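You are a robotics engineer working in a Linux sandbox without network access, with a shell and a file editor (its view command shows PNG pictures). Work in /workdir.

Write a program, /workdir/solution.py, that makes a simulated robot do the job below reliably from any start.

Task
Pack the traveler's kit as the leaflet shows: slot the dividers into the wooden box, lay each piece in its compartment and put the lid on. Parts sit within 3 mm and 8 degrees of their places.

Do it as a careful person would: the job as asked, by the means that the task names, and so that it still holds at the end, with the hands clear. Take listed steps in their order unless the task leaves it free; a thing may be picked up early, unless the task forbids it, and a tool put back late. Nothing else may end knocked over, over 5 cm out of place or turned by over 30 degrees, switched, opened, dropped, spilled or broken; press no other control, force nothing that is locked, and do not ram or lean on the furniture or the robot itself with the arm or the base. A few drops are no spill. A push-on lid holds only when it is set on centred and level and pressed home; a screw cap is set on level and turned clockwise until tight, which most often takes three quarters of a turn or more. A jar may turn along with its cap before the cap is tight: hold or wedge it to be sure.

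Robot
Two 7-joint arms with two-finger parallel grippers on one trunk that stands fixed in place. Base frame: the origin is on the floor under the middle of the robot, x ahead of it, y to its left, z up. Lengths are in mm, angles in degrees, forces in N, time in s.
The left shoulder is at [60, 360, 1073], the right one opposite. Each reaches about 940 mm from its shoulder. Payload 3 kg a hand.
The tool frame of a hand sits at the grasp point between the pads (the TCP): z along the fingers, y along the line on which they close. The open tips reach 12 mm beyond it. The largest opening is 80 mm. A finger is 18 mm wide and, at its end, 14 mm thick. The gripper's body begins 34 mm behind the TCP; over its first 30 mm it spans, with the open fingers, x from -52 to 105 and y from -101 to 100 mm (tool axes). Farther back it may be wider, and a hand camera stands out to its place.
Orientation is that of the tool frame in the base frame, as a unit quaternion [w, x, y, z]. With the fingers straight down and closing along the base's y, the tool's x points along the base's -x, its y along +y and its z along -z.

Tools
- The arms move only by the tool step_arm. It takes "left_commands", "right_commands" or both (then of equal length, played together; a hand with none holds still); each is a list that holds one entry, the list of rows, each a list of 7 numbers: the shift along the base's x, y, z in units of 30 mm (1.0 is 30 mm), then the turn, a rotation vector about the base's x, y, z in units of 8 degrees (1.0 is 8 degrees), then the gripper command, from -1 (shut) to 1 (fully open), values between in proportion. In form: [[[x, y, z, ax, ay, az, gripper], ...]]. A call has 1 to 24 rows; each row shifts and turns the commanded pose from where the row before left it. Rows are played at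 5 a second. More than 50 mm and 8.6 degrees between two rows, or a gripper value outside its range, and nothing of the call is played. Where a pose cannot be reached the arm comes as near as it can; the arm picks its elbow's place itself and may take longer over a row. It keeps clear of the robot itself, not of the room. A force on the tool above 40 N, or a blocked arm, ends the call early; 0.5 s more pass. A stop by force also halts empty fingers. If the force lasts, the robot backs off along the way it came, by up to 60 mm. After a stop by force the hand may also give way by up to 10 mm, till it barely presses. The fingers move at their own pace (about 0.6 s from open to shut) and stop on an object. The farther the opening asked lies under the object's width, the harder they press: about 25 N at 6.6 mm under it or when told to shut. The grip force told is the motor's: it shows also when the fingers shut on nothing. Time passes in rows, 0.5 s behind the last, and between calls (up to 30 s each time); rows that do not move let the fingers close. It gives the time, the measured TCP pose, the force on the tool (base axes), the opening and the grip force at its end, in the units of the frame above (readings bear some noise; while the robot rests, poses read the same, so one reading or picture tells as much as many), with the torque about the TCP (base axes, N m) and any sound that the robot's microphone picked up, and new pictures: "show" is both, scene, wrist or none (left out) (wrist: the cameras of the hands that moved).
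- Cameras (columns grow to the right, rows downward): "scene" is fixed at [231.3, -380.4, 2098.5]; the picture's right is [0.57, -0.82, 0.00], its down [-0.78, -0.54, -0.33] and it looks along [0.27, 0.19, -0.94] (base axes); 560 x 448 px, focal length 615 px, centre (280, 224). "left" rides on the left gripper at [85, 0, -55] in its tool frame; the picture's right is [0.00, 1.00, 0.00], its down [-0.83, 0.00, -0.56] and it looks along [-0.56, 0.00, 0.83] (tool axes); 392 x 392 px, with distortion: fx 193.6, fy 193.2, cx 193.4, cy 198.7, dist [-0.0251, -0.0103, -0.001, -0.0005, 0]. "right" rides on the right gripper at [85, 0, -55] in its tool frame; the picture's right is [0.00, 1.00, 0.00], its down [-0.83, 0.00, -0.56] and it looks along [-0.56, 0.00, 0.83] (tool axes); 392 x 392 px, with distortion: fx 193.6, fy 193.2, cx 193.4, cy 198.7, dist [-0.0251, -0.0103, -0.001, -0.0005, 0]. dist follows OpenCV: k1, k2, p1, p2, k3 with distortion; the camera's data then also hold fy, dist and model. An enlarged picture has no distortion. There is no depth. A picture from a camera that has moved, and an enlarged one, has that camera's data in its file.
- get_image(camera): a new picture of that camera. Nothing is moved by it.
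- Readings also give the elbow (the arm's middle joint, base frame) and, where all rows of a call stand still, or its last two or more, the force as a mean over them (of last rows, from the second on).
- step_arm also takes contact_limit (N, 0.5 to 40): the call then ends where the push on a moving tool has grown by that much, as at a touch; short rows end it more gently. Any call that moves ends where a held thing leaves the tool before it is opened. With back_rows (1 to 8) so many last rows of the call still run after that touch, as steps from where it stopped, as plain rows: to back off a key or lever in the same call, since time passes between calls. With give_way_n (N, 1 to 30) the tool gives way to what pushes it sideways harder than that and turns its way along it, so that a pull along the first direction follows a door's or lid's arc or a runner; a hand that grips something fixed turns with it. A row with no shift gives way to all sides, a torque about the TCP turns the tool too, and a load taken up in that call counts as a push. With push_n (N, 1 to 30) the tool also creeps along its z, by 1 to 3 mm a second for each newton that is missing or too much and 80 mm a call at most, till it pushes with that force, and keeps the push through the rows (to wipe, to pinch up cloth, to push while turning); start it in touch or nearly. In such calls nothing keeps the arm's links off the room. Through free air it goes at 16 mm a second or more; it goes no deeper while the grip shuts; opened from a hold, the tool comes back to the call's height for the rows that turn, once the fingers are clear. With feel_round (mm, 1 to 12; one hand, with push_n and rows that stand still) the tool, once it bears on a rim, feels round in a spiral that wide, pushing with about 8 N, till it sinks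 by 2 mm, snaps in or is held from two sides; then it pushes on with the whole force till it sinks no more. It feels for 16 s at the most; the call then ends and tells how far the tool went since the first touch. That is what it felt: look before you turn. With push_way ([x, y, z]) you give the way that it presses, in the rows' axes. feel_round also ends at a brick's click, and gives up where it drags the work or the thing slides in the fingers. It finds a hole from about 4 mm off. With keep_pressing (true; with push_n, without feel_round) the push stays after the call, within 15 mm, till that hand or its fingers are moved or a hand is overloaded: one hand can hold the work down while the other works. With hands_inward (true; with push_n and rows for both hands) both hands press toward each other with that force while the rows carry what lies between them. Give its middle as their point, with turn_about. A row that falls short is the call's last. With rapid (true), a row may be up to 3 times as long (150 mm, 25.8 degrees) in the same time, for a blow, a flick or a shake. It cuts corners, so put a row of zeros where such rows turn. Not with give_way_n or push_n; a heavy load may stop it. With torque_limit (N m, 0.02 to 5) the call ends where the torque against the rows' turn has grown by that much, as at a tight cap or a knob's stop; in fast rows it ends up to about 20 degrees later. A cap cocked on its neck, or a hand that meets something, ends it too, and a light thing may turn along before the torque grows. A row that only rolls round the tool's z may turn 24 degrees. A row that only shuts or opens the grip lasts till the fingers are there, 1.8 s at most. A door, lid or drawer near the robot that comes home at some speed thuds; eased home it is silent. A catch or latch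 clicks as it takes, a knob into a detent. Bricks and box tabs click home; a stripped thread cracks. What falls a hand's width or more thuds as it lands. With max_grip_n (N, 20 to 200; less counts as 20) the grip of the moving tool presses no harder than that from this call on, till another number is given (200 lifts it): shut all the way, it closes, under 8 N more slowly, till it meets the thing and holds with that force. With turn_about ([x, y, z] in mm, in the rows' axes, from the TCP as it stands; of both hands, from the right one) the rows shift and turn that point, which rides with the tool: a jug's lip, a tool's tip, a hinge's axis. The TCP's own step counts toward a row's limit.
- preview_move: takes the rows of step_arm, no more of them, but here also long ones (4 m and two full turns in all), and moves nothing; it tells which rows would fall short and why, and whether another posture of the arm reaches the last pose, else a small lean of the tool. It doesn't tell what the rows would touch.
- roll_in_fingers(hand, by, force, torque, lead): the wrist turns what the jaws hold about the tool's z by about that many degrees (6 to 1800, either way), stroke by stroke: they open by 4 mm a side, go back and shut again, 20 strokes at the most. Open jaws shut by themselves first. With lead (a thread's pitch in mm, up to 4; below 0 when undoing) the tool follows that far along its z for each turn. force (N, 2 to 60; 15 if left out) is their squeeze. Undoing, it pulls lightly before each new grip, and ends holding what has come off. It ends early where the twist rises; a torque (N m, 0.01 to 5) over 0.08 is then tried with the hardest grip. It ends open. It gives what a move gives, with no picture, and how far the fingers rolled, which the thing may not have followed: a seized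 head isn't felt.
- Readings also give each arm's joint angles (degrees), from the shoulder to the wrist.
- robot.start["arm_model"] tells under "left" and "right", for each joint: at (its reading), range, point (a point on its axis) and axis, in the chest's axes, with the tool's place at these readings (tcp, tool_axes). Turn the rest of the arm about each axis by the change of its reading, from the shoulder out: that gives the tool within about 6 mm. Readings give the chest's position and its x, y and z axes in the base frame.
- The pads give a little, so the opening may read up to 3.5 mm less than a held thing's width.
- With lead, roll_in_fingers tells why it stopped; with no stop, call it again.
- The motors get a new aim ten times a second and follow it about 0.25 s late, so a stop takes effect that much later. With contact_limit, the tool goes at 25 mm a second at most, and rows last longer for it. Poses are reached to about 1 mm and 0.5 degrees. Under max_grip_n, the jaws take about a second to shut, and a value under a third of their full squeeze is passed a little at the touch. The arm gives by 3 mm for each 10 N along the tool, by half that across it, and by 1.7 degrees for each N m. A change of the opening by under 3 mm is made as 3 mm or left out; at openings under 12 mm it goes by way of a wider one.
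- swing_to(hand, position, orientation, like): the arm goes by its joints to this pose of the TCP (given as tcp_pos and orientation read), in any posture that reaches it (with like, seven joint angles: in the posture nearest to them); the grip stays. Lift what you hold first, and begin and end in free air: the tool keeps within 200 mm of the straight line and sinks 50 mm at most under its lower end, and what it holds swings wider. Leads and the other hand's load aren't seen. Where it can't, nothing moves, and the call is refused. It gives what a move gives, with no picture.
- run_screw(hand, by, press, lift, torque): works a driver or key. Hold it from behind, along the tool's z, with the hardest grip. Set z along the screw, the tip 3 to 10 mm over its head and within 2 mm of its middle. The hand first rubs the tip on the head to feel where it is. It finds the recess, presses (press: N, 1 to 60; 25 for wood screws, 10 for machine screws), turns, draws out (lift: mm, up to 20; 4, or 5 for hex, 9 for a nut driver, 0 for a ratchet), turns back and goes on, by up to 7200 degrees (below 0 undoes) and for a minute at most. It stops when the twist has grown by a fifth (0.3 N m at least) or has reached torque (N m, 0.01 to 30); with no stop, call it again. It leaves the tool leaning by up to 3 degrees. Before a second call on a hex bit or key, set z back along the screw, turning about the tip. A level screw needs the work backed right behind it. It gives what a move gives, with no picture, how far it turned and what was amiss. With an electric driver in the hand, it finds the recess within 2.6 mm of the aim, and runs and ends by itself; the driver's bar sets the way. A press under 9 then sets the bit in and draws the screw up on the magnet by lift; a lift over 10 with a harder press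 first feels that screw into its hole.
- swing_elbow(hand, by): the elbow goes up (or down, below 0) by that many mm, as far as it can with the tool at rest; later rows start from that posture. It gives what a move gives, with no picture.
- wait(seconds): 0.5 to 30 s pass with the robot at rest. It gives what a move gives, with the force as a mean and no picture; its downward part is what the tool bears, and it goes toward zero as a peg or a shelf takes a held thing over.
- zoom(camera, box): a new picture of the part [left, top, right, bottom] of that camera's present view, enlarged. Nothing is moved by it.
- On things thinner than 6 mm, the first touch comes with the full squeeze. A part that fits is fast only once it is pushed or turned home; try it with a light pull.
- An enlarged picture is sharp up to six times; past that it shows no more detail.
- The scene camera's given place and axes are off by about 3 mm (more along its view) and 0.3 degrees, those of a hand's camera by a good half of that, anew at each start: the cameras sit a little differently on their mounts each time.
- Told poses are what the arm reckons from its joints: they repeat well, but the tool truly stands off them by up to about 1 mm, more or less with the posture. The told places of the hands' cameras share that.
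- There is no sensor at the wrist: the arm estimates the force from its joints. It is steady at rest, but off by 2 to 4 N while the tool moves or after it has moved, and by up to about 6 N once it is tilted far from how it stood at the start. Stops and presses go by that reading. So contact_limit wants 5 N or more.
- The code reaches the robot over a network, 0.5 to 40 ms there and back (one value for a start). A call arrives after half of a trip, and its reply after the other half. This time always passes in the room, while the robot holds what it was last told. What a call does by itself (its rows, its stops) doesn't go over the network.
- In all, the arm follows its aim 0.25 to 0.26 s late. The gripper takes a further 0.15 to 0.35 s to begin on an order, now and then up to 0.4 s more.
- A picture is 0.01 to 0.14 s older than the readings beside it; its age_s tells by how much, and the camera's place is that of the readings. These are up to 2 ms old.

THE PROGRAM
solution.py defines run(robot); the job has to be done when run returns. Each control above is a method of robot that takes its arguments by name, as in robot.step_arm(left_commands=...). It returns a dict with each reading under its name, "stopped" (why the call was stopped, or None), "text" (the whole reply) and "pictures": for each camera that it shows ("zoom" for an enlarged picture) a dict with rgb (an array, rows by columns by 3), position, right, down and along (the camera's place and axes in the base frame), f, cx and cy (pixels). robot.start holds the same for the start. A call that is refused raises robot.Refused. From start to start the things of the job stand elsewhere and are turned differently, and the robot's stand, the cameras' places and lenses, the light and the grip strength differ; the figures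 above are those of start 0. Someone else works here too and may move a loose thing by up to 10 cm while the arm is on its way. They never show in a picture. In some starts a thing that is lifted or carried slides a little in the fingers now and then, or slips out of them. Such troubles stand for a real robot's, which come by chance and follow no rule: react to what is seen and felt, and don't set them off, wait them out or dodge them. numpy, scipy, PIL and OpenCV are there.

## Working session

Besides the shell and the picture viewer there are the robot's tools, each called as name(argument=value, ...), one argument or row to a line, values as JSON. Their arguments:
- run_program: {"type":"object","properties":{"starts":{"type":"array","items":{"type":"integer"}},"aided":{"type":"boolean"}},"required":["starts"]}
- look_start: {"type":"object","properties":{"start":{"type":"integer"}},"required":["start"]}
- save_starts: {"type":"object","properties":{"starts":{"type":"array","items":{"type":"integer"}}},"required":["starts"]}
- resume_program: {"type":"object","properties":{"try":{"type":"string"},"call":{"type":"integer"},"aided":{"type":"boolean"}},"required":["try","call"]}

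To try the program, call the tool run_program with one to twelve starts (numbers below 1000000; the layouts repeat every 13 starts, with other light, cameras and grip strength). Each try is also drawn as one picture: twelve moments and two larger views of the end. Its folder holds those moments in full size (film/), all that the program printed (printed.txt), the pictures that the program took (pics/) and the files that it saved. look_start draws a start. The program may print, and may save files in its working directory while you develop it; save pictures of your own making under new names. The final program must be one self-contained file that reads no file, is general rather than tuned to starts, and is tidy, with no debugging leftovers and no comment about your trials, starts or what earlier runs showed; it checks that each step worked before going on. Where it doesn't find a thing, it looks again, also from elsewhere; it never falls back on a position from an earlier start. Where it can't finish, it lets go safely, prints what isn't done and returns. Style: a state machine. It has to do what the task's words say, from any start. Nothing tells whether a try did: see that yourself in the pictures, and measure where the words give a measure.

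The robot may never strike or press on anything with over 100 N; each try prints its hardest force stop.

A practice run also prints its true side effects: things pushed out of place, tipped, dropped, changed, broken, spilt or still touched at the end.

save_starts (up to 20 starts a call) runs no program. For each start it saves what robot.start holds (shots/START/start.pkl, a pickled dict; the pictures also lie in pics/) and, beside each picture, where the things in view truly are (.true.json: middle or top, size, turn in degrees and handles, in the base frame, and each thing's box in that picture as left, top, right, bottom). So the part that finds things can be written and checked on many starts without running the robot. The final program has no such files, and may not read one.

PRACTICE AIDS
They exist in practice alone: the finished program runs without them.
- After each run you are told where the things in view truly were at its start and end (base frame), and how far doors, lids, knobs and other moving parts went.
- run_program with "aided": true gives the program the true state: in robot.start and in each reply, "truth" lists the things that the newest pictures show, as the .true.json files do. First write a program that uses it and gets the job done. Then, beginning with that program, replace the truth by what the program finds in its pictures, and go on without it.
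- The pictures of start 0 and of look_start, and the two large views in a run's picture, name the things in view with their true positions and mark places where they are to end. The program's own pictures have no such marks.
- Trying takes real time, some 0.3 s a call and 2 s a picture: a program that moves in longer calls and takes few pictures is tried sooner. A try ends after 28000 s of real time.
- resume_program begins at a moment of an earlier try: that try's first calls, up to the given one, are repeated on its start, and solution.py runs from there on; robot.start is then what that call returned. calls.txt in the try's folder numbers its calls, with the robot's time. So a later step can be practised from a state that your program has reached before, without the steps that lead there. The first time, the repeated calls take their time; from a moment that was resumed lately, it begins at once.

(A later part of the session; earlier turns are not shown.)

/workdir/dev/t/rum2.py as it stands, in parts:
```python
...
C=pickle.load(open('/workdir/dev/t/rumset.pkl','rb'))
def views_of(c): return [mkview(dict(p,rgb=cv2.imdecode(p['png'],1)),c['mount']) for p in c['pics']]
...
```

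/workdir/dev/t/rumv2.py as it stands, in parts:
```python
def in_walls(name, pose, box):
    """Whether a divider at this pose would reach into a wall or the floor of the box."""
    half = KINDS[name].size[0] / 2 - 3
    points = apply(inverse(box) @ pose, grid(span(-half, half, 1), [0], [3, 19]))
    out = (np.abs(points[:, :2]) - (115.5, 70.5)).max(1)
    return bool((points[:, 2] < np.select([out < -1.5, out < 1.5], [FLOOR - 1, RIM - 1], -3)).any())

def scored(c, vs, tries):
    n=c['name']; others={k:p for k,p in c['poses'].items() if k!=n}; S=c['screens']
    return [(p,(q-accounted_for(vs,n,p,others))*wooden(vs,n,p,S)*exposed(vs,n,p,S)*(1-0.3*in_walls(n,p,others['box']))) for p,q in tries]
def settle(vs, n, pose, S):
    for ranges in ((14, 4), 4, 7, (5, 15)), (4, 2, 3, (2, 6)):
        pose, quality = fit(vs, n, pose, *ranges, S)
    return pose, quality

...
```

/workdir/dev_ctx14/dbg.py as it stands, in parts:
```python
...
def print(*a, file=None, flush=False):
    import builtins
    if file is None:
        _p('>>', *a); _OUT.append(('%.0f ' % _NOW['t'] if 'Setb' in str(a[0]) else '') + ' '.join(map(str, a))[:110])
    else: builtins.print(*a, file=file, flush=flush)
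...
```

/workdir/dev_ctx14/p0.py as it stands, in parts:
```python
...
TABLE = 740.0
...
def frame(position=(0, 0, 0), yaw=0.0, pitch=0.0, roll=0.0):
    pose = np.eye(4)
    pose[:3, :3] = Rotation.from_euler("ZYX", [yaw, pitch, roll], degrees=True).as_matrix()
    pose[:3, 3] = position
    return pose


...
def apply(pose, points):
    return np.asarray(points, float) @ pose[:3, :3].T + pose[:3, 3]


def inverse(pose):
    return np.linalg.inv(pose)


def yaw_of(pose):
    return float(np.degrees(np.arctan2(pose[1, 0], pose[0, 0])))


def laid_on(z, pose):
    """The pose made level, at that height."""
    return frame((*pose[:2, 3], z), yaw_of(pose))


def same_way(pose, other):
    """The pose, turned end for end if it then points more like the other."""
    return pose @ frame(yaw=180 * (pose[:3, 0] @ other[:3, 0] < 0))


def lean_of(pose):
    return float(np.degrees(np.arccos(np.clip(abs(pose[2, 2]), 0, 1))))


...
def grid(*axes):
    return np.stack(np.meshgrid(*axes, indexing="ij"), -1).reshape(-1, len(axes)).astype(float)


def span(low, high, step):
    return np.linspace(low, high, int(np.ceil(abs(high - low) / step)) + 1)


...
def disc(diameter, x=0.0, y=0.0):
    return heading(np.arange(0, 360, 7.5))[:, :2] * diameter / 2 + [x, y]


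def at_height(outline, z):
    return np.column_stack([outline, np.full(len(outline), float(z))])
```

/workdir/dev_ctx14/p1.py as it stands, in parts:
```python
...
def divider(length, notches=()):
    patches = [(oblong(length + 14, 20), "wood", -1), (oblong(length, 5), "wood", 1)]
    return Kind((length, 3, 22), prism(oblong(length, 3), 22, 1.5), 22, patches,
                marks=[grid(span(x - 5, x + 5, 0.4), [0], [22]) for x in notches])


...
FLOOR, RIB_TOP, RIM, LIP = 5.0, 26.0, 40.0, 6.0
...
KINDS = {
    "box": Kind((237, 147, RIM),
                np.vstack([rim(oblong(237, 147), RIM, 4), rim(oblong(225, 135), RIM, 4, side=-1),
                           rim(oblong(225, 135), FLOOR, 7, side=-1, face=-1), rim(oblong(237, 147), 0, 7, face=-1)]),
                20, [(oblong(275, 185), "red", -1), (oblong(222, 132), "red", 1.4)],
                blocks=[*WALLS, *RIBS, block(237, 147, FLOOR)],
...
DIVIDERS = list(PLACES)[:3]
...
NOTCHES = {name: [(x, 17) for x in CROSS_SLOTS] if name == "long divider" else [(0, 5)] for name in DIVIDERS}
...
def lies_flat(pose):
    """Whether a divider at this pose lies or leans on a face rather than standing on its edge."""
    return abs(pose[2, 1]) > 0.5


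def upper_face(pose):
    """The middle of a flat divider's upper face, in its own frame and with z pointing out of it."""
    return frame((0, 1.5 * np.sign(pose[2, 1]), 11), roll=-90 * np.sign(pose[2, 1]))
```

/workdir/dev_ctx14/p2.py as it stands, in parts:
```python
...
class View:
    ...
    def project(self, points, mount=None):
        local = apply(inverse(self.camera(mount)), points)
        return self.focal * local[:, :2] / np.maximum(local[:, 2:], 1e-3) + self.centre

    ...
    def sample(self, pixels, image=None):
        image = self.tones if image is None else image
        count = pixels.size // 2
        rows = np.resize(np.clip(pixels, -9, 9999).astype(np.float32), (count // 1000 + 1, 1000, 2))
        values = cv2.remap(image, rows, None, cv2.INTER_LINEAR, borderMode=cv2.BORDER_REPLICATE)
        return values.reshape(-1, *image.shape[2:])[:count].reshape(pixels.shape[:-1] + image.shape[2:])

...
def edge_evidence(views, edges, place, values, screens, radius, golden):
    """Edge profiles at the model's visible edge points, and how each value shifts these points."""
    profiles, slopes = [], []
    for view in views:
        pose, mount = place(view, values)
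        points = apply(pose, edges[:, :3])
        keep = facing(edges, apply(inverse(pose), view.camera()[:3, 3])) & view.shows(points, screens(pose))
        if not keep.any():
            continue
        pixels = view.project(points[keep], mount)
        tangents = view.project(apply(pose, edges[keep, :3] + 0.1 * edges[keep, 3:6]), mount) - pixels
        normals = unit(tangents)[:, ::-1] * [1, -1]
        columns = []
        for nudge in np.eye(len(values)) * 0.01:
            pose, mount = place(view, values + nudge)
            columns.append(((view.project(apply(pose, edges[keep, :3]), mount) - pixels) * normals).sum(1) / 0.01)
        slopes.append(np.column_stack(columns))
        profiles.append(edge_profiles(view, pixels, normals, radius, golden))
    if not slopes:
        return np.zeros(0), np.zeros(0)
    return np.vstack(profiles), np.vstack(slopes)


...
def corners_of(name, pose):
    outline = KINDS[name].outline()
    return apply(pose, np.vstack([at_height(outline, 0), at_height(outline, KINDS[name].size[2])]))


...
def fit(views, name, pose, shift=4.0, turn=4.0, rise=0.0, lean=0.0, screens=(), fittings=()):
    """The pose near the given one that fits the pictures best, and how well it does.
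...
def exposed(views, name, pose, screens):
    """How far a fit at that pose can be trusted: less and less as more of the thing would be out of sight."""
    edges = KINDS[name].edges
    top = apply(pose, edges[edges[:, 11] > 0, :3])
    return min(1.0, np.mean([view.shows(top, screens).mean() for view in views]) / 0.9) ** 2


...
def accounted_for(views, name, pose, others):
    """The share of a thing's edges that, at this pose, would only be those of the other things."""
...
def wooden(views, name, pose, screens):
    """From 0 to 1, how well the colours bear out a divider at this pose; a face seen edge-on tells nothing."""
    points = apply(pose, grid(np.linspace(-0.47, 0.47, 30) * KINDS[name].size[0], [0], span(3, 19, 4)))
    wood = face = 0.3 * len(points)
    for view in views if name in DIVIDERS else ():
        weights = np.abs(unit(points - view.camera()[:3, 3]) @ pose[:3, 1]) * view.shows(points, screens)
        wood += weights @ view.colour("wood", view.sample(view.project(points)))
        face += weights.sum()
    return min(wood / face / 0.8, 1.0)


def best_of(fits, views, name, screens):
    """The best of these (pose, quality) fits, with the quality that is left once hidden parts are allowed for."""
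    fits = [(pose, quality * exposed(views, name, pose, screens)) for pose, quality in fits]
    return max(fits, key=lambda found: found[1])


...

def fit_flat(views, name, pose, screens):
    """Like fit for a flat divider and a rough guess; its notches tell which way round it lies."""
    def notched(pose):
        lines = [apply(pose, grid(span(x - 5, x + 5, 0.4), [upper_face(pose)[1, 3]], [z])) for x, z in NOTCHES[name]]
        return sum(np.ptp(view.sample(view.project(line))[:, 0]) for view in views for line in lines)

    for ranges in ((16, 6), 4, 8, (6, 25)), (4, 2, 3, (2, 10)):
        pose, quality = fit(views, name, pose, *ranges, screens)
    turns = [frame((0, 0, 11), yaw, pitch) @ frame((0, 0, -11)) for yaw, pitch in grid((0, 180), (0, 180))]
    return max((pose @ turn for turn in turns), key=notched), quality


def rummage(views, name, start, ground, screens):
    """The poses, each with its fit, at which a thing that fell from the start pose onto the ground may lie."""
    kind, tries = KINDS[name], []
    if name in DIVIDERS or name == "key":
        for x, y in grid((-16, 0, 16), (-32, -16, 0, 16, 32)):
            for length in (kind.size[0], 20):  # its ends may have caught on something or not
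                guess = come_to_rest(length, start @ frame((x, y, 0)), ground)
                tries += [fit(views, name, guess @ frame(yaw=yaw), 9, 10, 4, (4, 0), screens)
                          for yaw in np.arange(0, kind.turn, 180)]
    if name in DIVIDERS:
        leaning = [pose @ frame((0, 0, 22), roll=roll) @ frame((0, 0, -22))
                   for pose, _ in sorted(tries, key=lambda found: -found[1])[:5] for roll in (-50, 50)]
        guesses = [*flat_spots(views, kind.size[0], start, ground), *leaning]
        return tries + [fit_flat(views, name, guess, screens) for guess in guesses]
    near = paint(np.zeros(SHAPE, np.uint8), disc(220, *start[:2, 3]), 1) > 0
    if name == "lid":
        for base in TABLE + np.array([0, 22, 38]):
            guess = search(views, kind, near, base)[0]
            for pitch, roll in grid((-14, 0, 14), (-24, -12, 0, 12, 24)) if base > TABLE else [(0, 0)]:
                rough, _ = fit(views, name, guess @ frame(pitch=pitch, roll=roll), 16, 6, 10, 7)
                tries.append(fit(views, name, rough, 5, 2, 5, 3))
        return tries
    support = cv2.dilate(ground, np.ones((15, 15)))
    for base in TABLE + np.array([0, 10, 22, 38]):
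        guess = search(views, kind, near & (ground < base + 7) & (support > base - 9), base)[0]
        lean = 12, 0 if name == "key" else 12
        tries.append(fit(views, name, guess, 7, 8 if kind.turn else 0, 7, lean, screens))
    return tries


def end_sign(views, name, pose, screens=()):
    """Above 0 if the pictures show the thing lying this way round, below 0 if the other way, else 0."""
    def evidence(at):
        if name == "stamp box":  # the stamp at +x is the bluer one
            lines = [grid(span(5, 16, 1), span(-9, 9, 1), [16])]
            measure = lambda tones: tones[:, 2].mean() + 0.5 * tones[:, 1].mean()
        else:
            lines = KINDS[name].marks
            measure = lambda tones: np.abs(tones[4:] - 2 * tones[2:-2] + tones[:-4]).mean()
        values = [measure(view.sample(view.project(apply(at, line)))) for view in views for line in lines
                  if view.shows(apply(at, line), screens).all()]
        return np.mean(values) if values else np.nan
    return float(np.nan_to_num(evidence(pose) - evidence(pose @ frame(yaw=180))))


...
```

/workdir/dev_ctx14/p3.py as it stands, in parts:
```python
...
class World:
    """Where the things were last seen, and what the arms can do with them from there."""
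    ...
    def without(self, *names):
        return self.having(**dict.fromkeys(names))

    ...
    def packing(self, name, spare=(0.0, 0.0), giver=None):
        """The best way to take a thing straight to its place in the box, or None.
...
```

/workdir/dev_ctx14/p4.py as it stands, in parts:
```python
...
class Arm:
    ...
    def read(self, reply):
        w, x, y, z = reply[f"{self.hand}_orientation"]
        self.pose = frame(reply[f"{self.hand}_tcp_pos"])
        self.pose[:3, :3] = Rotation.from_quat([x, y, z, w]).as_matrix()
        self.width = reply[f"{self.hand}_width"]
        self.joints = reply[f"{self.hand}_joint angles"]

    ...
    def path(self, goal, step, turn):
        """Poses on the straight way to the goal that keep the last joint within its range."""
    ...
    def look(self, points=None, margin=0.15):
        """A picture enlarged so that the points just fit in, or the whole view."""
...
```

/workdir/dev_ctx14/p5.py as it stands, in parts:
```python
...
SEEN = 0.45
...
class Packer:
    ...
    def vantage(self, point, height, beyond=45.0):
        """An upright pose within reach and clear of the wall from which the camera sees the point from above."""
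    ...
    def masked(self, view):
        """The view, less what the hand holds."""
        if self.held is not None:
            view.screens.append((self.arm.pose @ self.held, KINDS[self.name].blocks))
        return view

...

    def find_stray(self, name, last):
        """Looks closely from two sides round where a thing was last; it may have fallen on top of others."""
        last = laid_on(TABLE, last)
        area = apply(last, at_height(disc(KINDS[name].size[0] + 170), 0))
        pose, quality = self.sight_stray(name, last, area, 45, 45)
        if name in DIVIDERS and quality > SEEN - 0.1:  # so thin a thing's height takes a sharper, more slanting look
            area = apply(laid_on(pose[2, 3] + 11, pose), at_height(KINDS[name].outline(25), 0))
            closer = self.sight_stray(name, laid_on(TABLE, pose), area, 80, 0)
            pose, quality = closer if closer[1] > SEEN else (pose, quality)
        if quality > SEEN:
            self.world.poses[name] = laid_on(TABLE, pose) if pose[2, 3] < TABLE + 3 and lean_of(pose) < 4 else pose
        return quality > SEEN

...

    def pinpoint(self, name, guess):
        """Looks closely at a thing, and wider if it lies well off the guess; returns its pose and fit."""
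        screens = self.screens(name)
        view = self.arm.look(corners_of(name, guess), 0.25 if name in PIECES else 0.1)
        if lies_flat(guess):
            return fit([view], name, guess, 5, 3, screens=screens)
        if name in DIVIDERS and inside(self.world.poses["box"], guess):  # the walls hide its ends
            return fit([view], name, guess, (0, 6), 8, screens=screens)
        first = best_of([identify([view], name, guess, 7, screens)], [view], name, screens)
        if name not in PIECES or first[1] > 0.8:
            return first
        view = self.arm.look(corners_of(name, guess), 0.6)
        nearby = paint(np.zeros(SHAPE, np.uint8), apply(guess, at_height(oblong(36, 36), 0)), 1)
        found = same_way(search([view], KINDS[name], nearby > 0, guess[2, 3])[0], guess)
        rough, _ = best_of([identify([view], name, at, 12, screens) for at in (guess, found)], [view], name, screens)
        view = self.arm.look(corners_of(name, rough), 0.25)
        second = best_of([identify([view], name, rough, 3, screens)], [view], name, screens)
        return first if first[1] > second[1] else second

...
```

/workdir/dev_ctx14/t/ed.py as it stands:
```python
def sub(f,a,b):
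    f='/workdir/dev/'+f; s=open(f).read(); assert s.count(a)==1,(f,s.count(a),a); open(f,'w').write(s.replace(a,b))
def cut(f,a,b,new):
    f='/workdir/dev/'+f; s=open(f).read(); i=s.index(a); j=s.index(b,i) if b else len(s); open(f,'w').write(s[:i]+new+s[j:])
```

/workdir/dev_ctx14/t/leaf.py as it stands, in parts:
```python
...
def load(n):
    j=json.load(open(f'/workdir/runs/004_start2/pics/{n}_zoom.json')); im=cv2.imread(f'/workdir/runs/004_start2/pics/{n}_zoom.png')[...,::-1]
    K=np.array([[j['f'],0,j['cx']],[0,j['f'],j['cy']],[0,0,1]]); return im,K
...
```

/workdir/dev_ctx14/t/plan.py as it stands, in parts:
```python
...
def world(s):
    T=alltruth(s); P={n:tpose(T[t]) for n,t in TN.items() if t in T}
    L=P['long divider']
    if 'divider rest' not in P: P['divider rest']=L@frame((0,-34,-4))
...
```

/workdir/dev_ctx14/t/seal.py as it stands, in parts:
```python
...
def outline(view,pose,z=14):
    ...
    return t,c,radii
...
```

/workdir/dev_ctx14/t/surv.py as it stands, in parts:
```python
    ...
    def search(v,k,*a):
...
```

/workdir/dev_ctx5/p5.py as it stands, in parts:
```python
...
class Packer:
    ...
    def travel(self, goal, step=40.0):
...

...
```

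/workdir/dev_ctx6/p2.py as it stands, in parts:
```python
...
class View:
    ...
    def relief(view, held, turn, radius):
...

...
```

```bash
cd /workdir && cat > /tmp/e1.py <<'EOF'
exec(open('/workdir/dev/t/ed.py').read())
cut('p2.py','def fit_flat(','def rummage(','''def settle(views, name, pose, screens):
    """Like fit for a rough guess at a fallen divider. If it lies flat, its notches tell which way round."""
    def notched(pose):
        lines = [apply(pose, grid(span(x - 5, x + 5, 0.4), [upper_face(pose)[1, 3]], [z])) for x, z in NOTCHES[name]]
        return sum(np.ptp(view.sample(view.project(line))[:, 0]) for view in views for line in lines)

    for ranges in ((15, 6 if lies_flat(pose) else 4), 4, 7, (5, 25 if lies_flat(pose) else 15)), (4, 2, 3, (2, 8)):
        pose, quality = fit(views, name, pose, *ranges, screens)
    turns = [pose @ frame((0, 0, 11), yaw, pitch) @ frame((0, 0, -11)) for yaw, pitch in grid((0, 180), (0, 180))]
    return max(turns, key=notched if lies_flat(pose) else lambda turned: turned[2, 2]), quality


''')
sub('p2.py','[fit_flat(views, name, guess, screens) for guess in guesses]','[settle(views, name, guess, screens) for guess in guesses]')
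sub('p2.py','''def end_sign(''','''def rated(fits, views, name, others, screens):
    """These (pose, quality) fits of a fallen thing, best first, marked down for whatever speaks against them."""
    def rate(pose, quality):
        if name != "lid":  # whose edges may well lie over those of the box
            quality -= accounted_for(views, name, pose, others)
        if name in DIVIDERS:
            quality *= wooden(views, name, pose, screens) * (0.7 if in_walls(name, pose, others["box"]) else 1)
        return pose, quality * exposed(views, name, pose, screens)

    return sorted((rate(*found) for found in fits), key=lambda found: -found[1])


def honed(tries, views, name, others, screens):
    """Fits the likeliest poses of a fallen divider anew, also shifted lengthwise, till one of them convinces."""
    fits = []
    for count, along in (12, 0), (4, 12), (4, -12), (4, 0):
        guesses = []
        for pose, _ in tries:
            if all(np.abs(corners_of(name, pose) - corners_of(name, other)).max() > 5 for other in guesses):
                guesses.append(pose)
        fits += [settle(views, name, guess @ frame((along, 0, 0)), screens) for guess in guesses[:count]]
        tries = rated(fits, views, name, others, screens)
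        if tries[0][1] > 0.9:
            break
    return tries


def end_sign(''')
sub('p2.py','''    for view in views if name in DIVIDERS else ():
        weights''','''    for view in views:
        weights''')
sub('p2.py','''def best_of(''','''def in_walls(name, pose, box):
    """Whether a divider at this pose would reach into the table or into the floor or a wall of the box."""
    half = KINDS[name].size[0] / 2 - 3
    points = apply(inverse(box) @ pose, grid(span(-half, half, 1), [0], [3, 19]))
    outside = (np.abs(points[:, :2]) - (115.5, 70.5)).max(1)
    return bool((points[:, 2] < np.select([outside < -1.5, outside < 1.5], [FLOOR - 1, RIM - 1], -3)).any())


def best_of(''')
cut('p5.py','    def find_stray(','    def pinpoint(','''    def sight_area(self, name, spot, outline, aside, beyond):
        """Pictures, one from either side, of the area with that outline round the spot."""
        views, height = [], 250 if name == "lid" else 190
        for side in (-aside, aside):
            self.arm.travel(self.vantage(apply(spot, (0, side, 0)), height, beyond))
            views.append(self.masked(self.arm.look(apply(spot, at_height(outline, 0)), 0)))
        return views

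    def find_stray(self, name, last):
        """Looks closely round where a thing was last; it may have fallen on top of others."""
        last, others, screens = laid_on(TABLE, last), self.world.without(name), self.screens(name)
        views = self.sight_area(name, last, disc(KINDS[name].size[0] + 170), 45, 45)
        tries = rummage(views, name, last, np.maximum(others.relief(0) - 2, TABLE), screens)
        tries = rated(tries, views, name, others.poses, screens)
        if name in DIVIDERS:
            tries = sorted(tries + honed(tries, views, name, others.poses, screens), key=lambda found: -found[1])
        pose, quality = tries[0]
        if name in DIVIDERS and quality > SEEN - 0.1:  # so thin a thing's height takes a sharper, more slanting look
            views = self.sight_area(name, laid_on(pose[2, 3] + 11, pose), KINDS[name].outline(25), 80, 0)
            closer = honed(tries, views, name, others.poses, screens)[0]
            pose, quality = closer if closer[1] > SEEN else tries[0]
            pose = pose if lies_flat(pose) else same_way(pose, last)
        if quality > SEEN:
            self.world.poses[name] = laid_on(TABLE, pose) if pose[2, 3] < TABLE + 3 and lean_of(pose) < 4 else pose
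        return quality > SEEN

''')
EOF
python3 /tmp/e1.py; cat > dev/t/rumv5.py <<'EOF'
def passes(c,vs):
    n=c['name']; S=c['screens']; ground=c['ground'].astype(np.float32); start=c['start']; w=vs[:2]; z=vs[2:]
    O={k:p for k,p in c['poses'].items() if k!=n}
    tries=rated(rummage(w,n,start,ground,S),w,n,O,S)
    tries=sorted(tries+honed(tries,w,n,O,S),key=lambda t:-t[1])
    return [tries[0]]+([honed(tries,z,n,O,S)[0]] if z else [])
EOF
time OMP_NUM_THREADS=1 timeout 570 python3 dev/t/rum2.py 'range(39,79)' dev/t/rumv5.py | sed 's/  */ /g; s/\[ /[/g'
```

```text
39 048/131 long | q0.88 [3 -1 1 2 13] X tilt 90 z753
40 048/131 firs | q0.44 [1 -3 0 0 -2] tilt 8 z755
41 048/137 long | q0.81 [1 4 0 1 18] X tilt 0 z755
43 048/137 long | q0.37 [-75 39 735 20 27] X tilt 90 z1
44 049/131 long | q0.62 [1 1 -3 0 1] X tilt 0 z763
46 049/131 seco | q0.88 [0 0 3 0 10] X tilt 90 z741
47 049/138 long | q0.89 [0 2 -2 0 20] X tilt 90 z756
59 061/213 long | q0.59 [2 -5 19 0 2] X tilt 0 z756
61 063/213 long | q0.80 [0 1 0 0 0] | q0.93 [10 1 -2 0 0] X tilt 9 z774
62 063/213 firs | q0.71 [0 1 1 0 2] | q0.49 [0 0 0 0 1] tilt 104 z767
64 063/213 seco | q0.61 [3 -1 6 4 19] X | q0.69 [1 -7 -4 0 21] X tilt 5 z772
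67 063/309 long | q0.68 [5 0 5 0 3] X | q0.96 [-1 0 0 0 0] tilt 10 z774
69 063/309 seco | q0.70 [-6 0 4 1 5] X | q0.95 [0 1 0 0 0] tilt 0 z767
71 063/310 firs | q0.76 [3 0 8 0 6] X | q0.95 [0 0 0 0 0] tilt 1 z756
77 063/312 firs | q0.75 [4 0 5 1 8] X | q0.97 [0 0 1 0 0] tilt 0 z756
ok ['28/40', '16/18'] cpu 20.3
real	7m2.925s
user	12m58.302s
sys	0m33.612s
```

```bash
cd /workdir && cat > dev/t/why.py <<'EOF'
# why.py CASE... : can the planner take that fallen divider?
import sys; A=sys.argv[1:]; sys.argv=sys.argv[:1]
exec(open('/workdir/dev/t/rum2.py').read().split("if __name__")[0]); exec(open('/workdir/dev/t/rumv5.py').read())
import os
F='/workdir/dev/t/rumposes.pkl'; K=pickle.load(open(F,'rb')) if os.path.exists(F) else {}
def pose_of(i): return passes(C[i],views_of(C[i]))[-1]
B={'near':frame((545,-150,TABLE),180),'right':frame((720,-560,TABLE),-90),'far':frame((965,-150,TABLE),0)}
if __name__=='__main__':
    I=eval(A[0]); new=[i for i in I if i not in K]
    with mp.Pool(2) as P: K.update(zip(new,P.map(pose_of,new,1)))
    pickle.dump(K,open(F,'wb'))
    for i in I:
        c=C[i]; n=c['name']; p=K[i][0]; w=World({**c['poses'],n:p},B); m=w.packing(n); rel=inverse(w.poses['box'])@p
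        print(i,c['run'],n[:5],'flat' if lies_flat(p) else 'std',apply(rel,(0,0,11)).round(),round(yaw_of(rel)),'pitch',round(np.degrees(np.arcsin(p[2,0]))),'roll',round(np.degrees(np.arcsin(p[2,1]))),m and round(m.cost,1))
EOF
OMP_NUM_THREADS=1 python3 dev/t/why.py 'range(61,79)'
```

```text
61 063/213 long  std [  2. -32.  32.] -10 pitch -9 roll -2 1.1
62 063/213 first flat [-54.  -6.  27.] -46 pitch -15 roll 69 None
63 063/213 first std [-45.   0.  31.] 90 pitch -5 roll 0 0.1
64 063/213 secon std [-52.  -2.  28.] 90 pitch -5 roll 26 2.6
65 063/308 long  std [-11.  12.  33.] 18 pitch -9 roll 3 0.4
66 063/308 long  std [-11.  13.  34.] 18 pitch -9 roll 3 0.4
67 063/309 long  std [-13.   7.  34.] -21 pitch -9 roll -4 0.4
68 063/309 first std [-45.   0.  16.] 102 pitch 0 roll 0 None
69 063/309 secon std [66. -1. 27.] 100 pitch 0 roll 0 0.7
70 063/310 long  std [-15.   7.  35.] 18 pitch -9 roll 3 0.4
71 063/310 first std [-45.   0.  16.] -82 pitch 0 roll 1 0.7
72 063/310 secon std [251. 201.  15.] 4 pitch 0 roll 0 0.0
73 063/310 secon std [-19.   1.  27.] -84 pitch 0 roll 0 1.9
74 063/311 long  std [-12.  -9.  34.] -16 pitch -9 roll -3 0.4
75 063/311 first std [-45.  -0.  16.] 101 pitch 0 roll 3 0.7
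76 063/312 long  std [-4.  1. 16.] -20 pitch 0 roll 0 0.0
77 063/312 first std [-45.   1.  17.] 99 pitch 0 roll 0 0.7
78 063/312 secon std [24. -0. 17.] 97 pitch 0 roll 0 0.7
```

```bash
cd /workdir && python3 - <<'EOF'
import glob,re,collections
R=collections.Counter();un=[];sunk=[];hang=[]
for f in sorted(glob.glob('runs/0[3-6]*/log.txt')):
    if int(f[5:8])<36: continue
    T=open(f).read()
    if 'INJECT' in T: continue
    L=T.split('\n');n=0;qs=[]
    for i,l in enumerate(L):
        if 'STATE fetch' in l or 'STATE finish' in l:
            if n: R[n]+=1
            if n>3: print('rounds',n,f,l[:7])
            n=0
        if 'STATE level' in l: n+=1
        if 'STATE slot' in l: qs=[]
        m=re.search(r'held\d+ .*divider v\[\d+\] q([\d.]+) .*moved \[([^]]*)\].*?(err.*)?$',l)
        if m:
            qs.append(float(m[1]))
            if len(qs)==2 and max(qs)<0.6: un.append((f[5:17],l[:7],qs,m[3]))
print(R); print(*un,sep='\n')
EOF
```

```text
rounds 8 runs/061_start213/log.txt  328.8 
Counter({1: 126, 2: 5, 3: 1, 8: 1})
```

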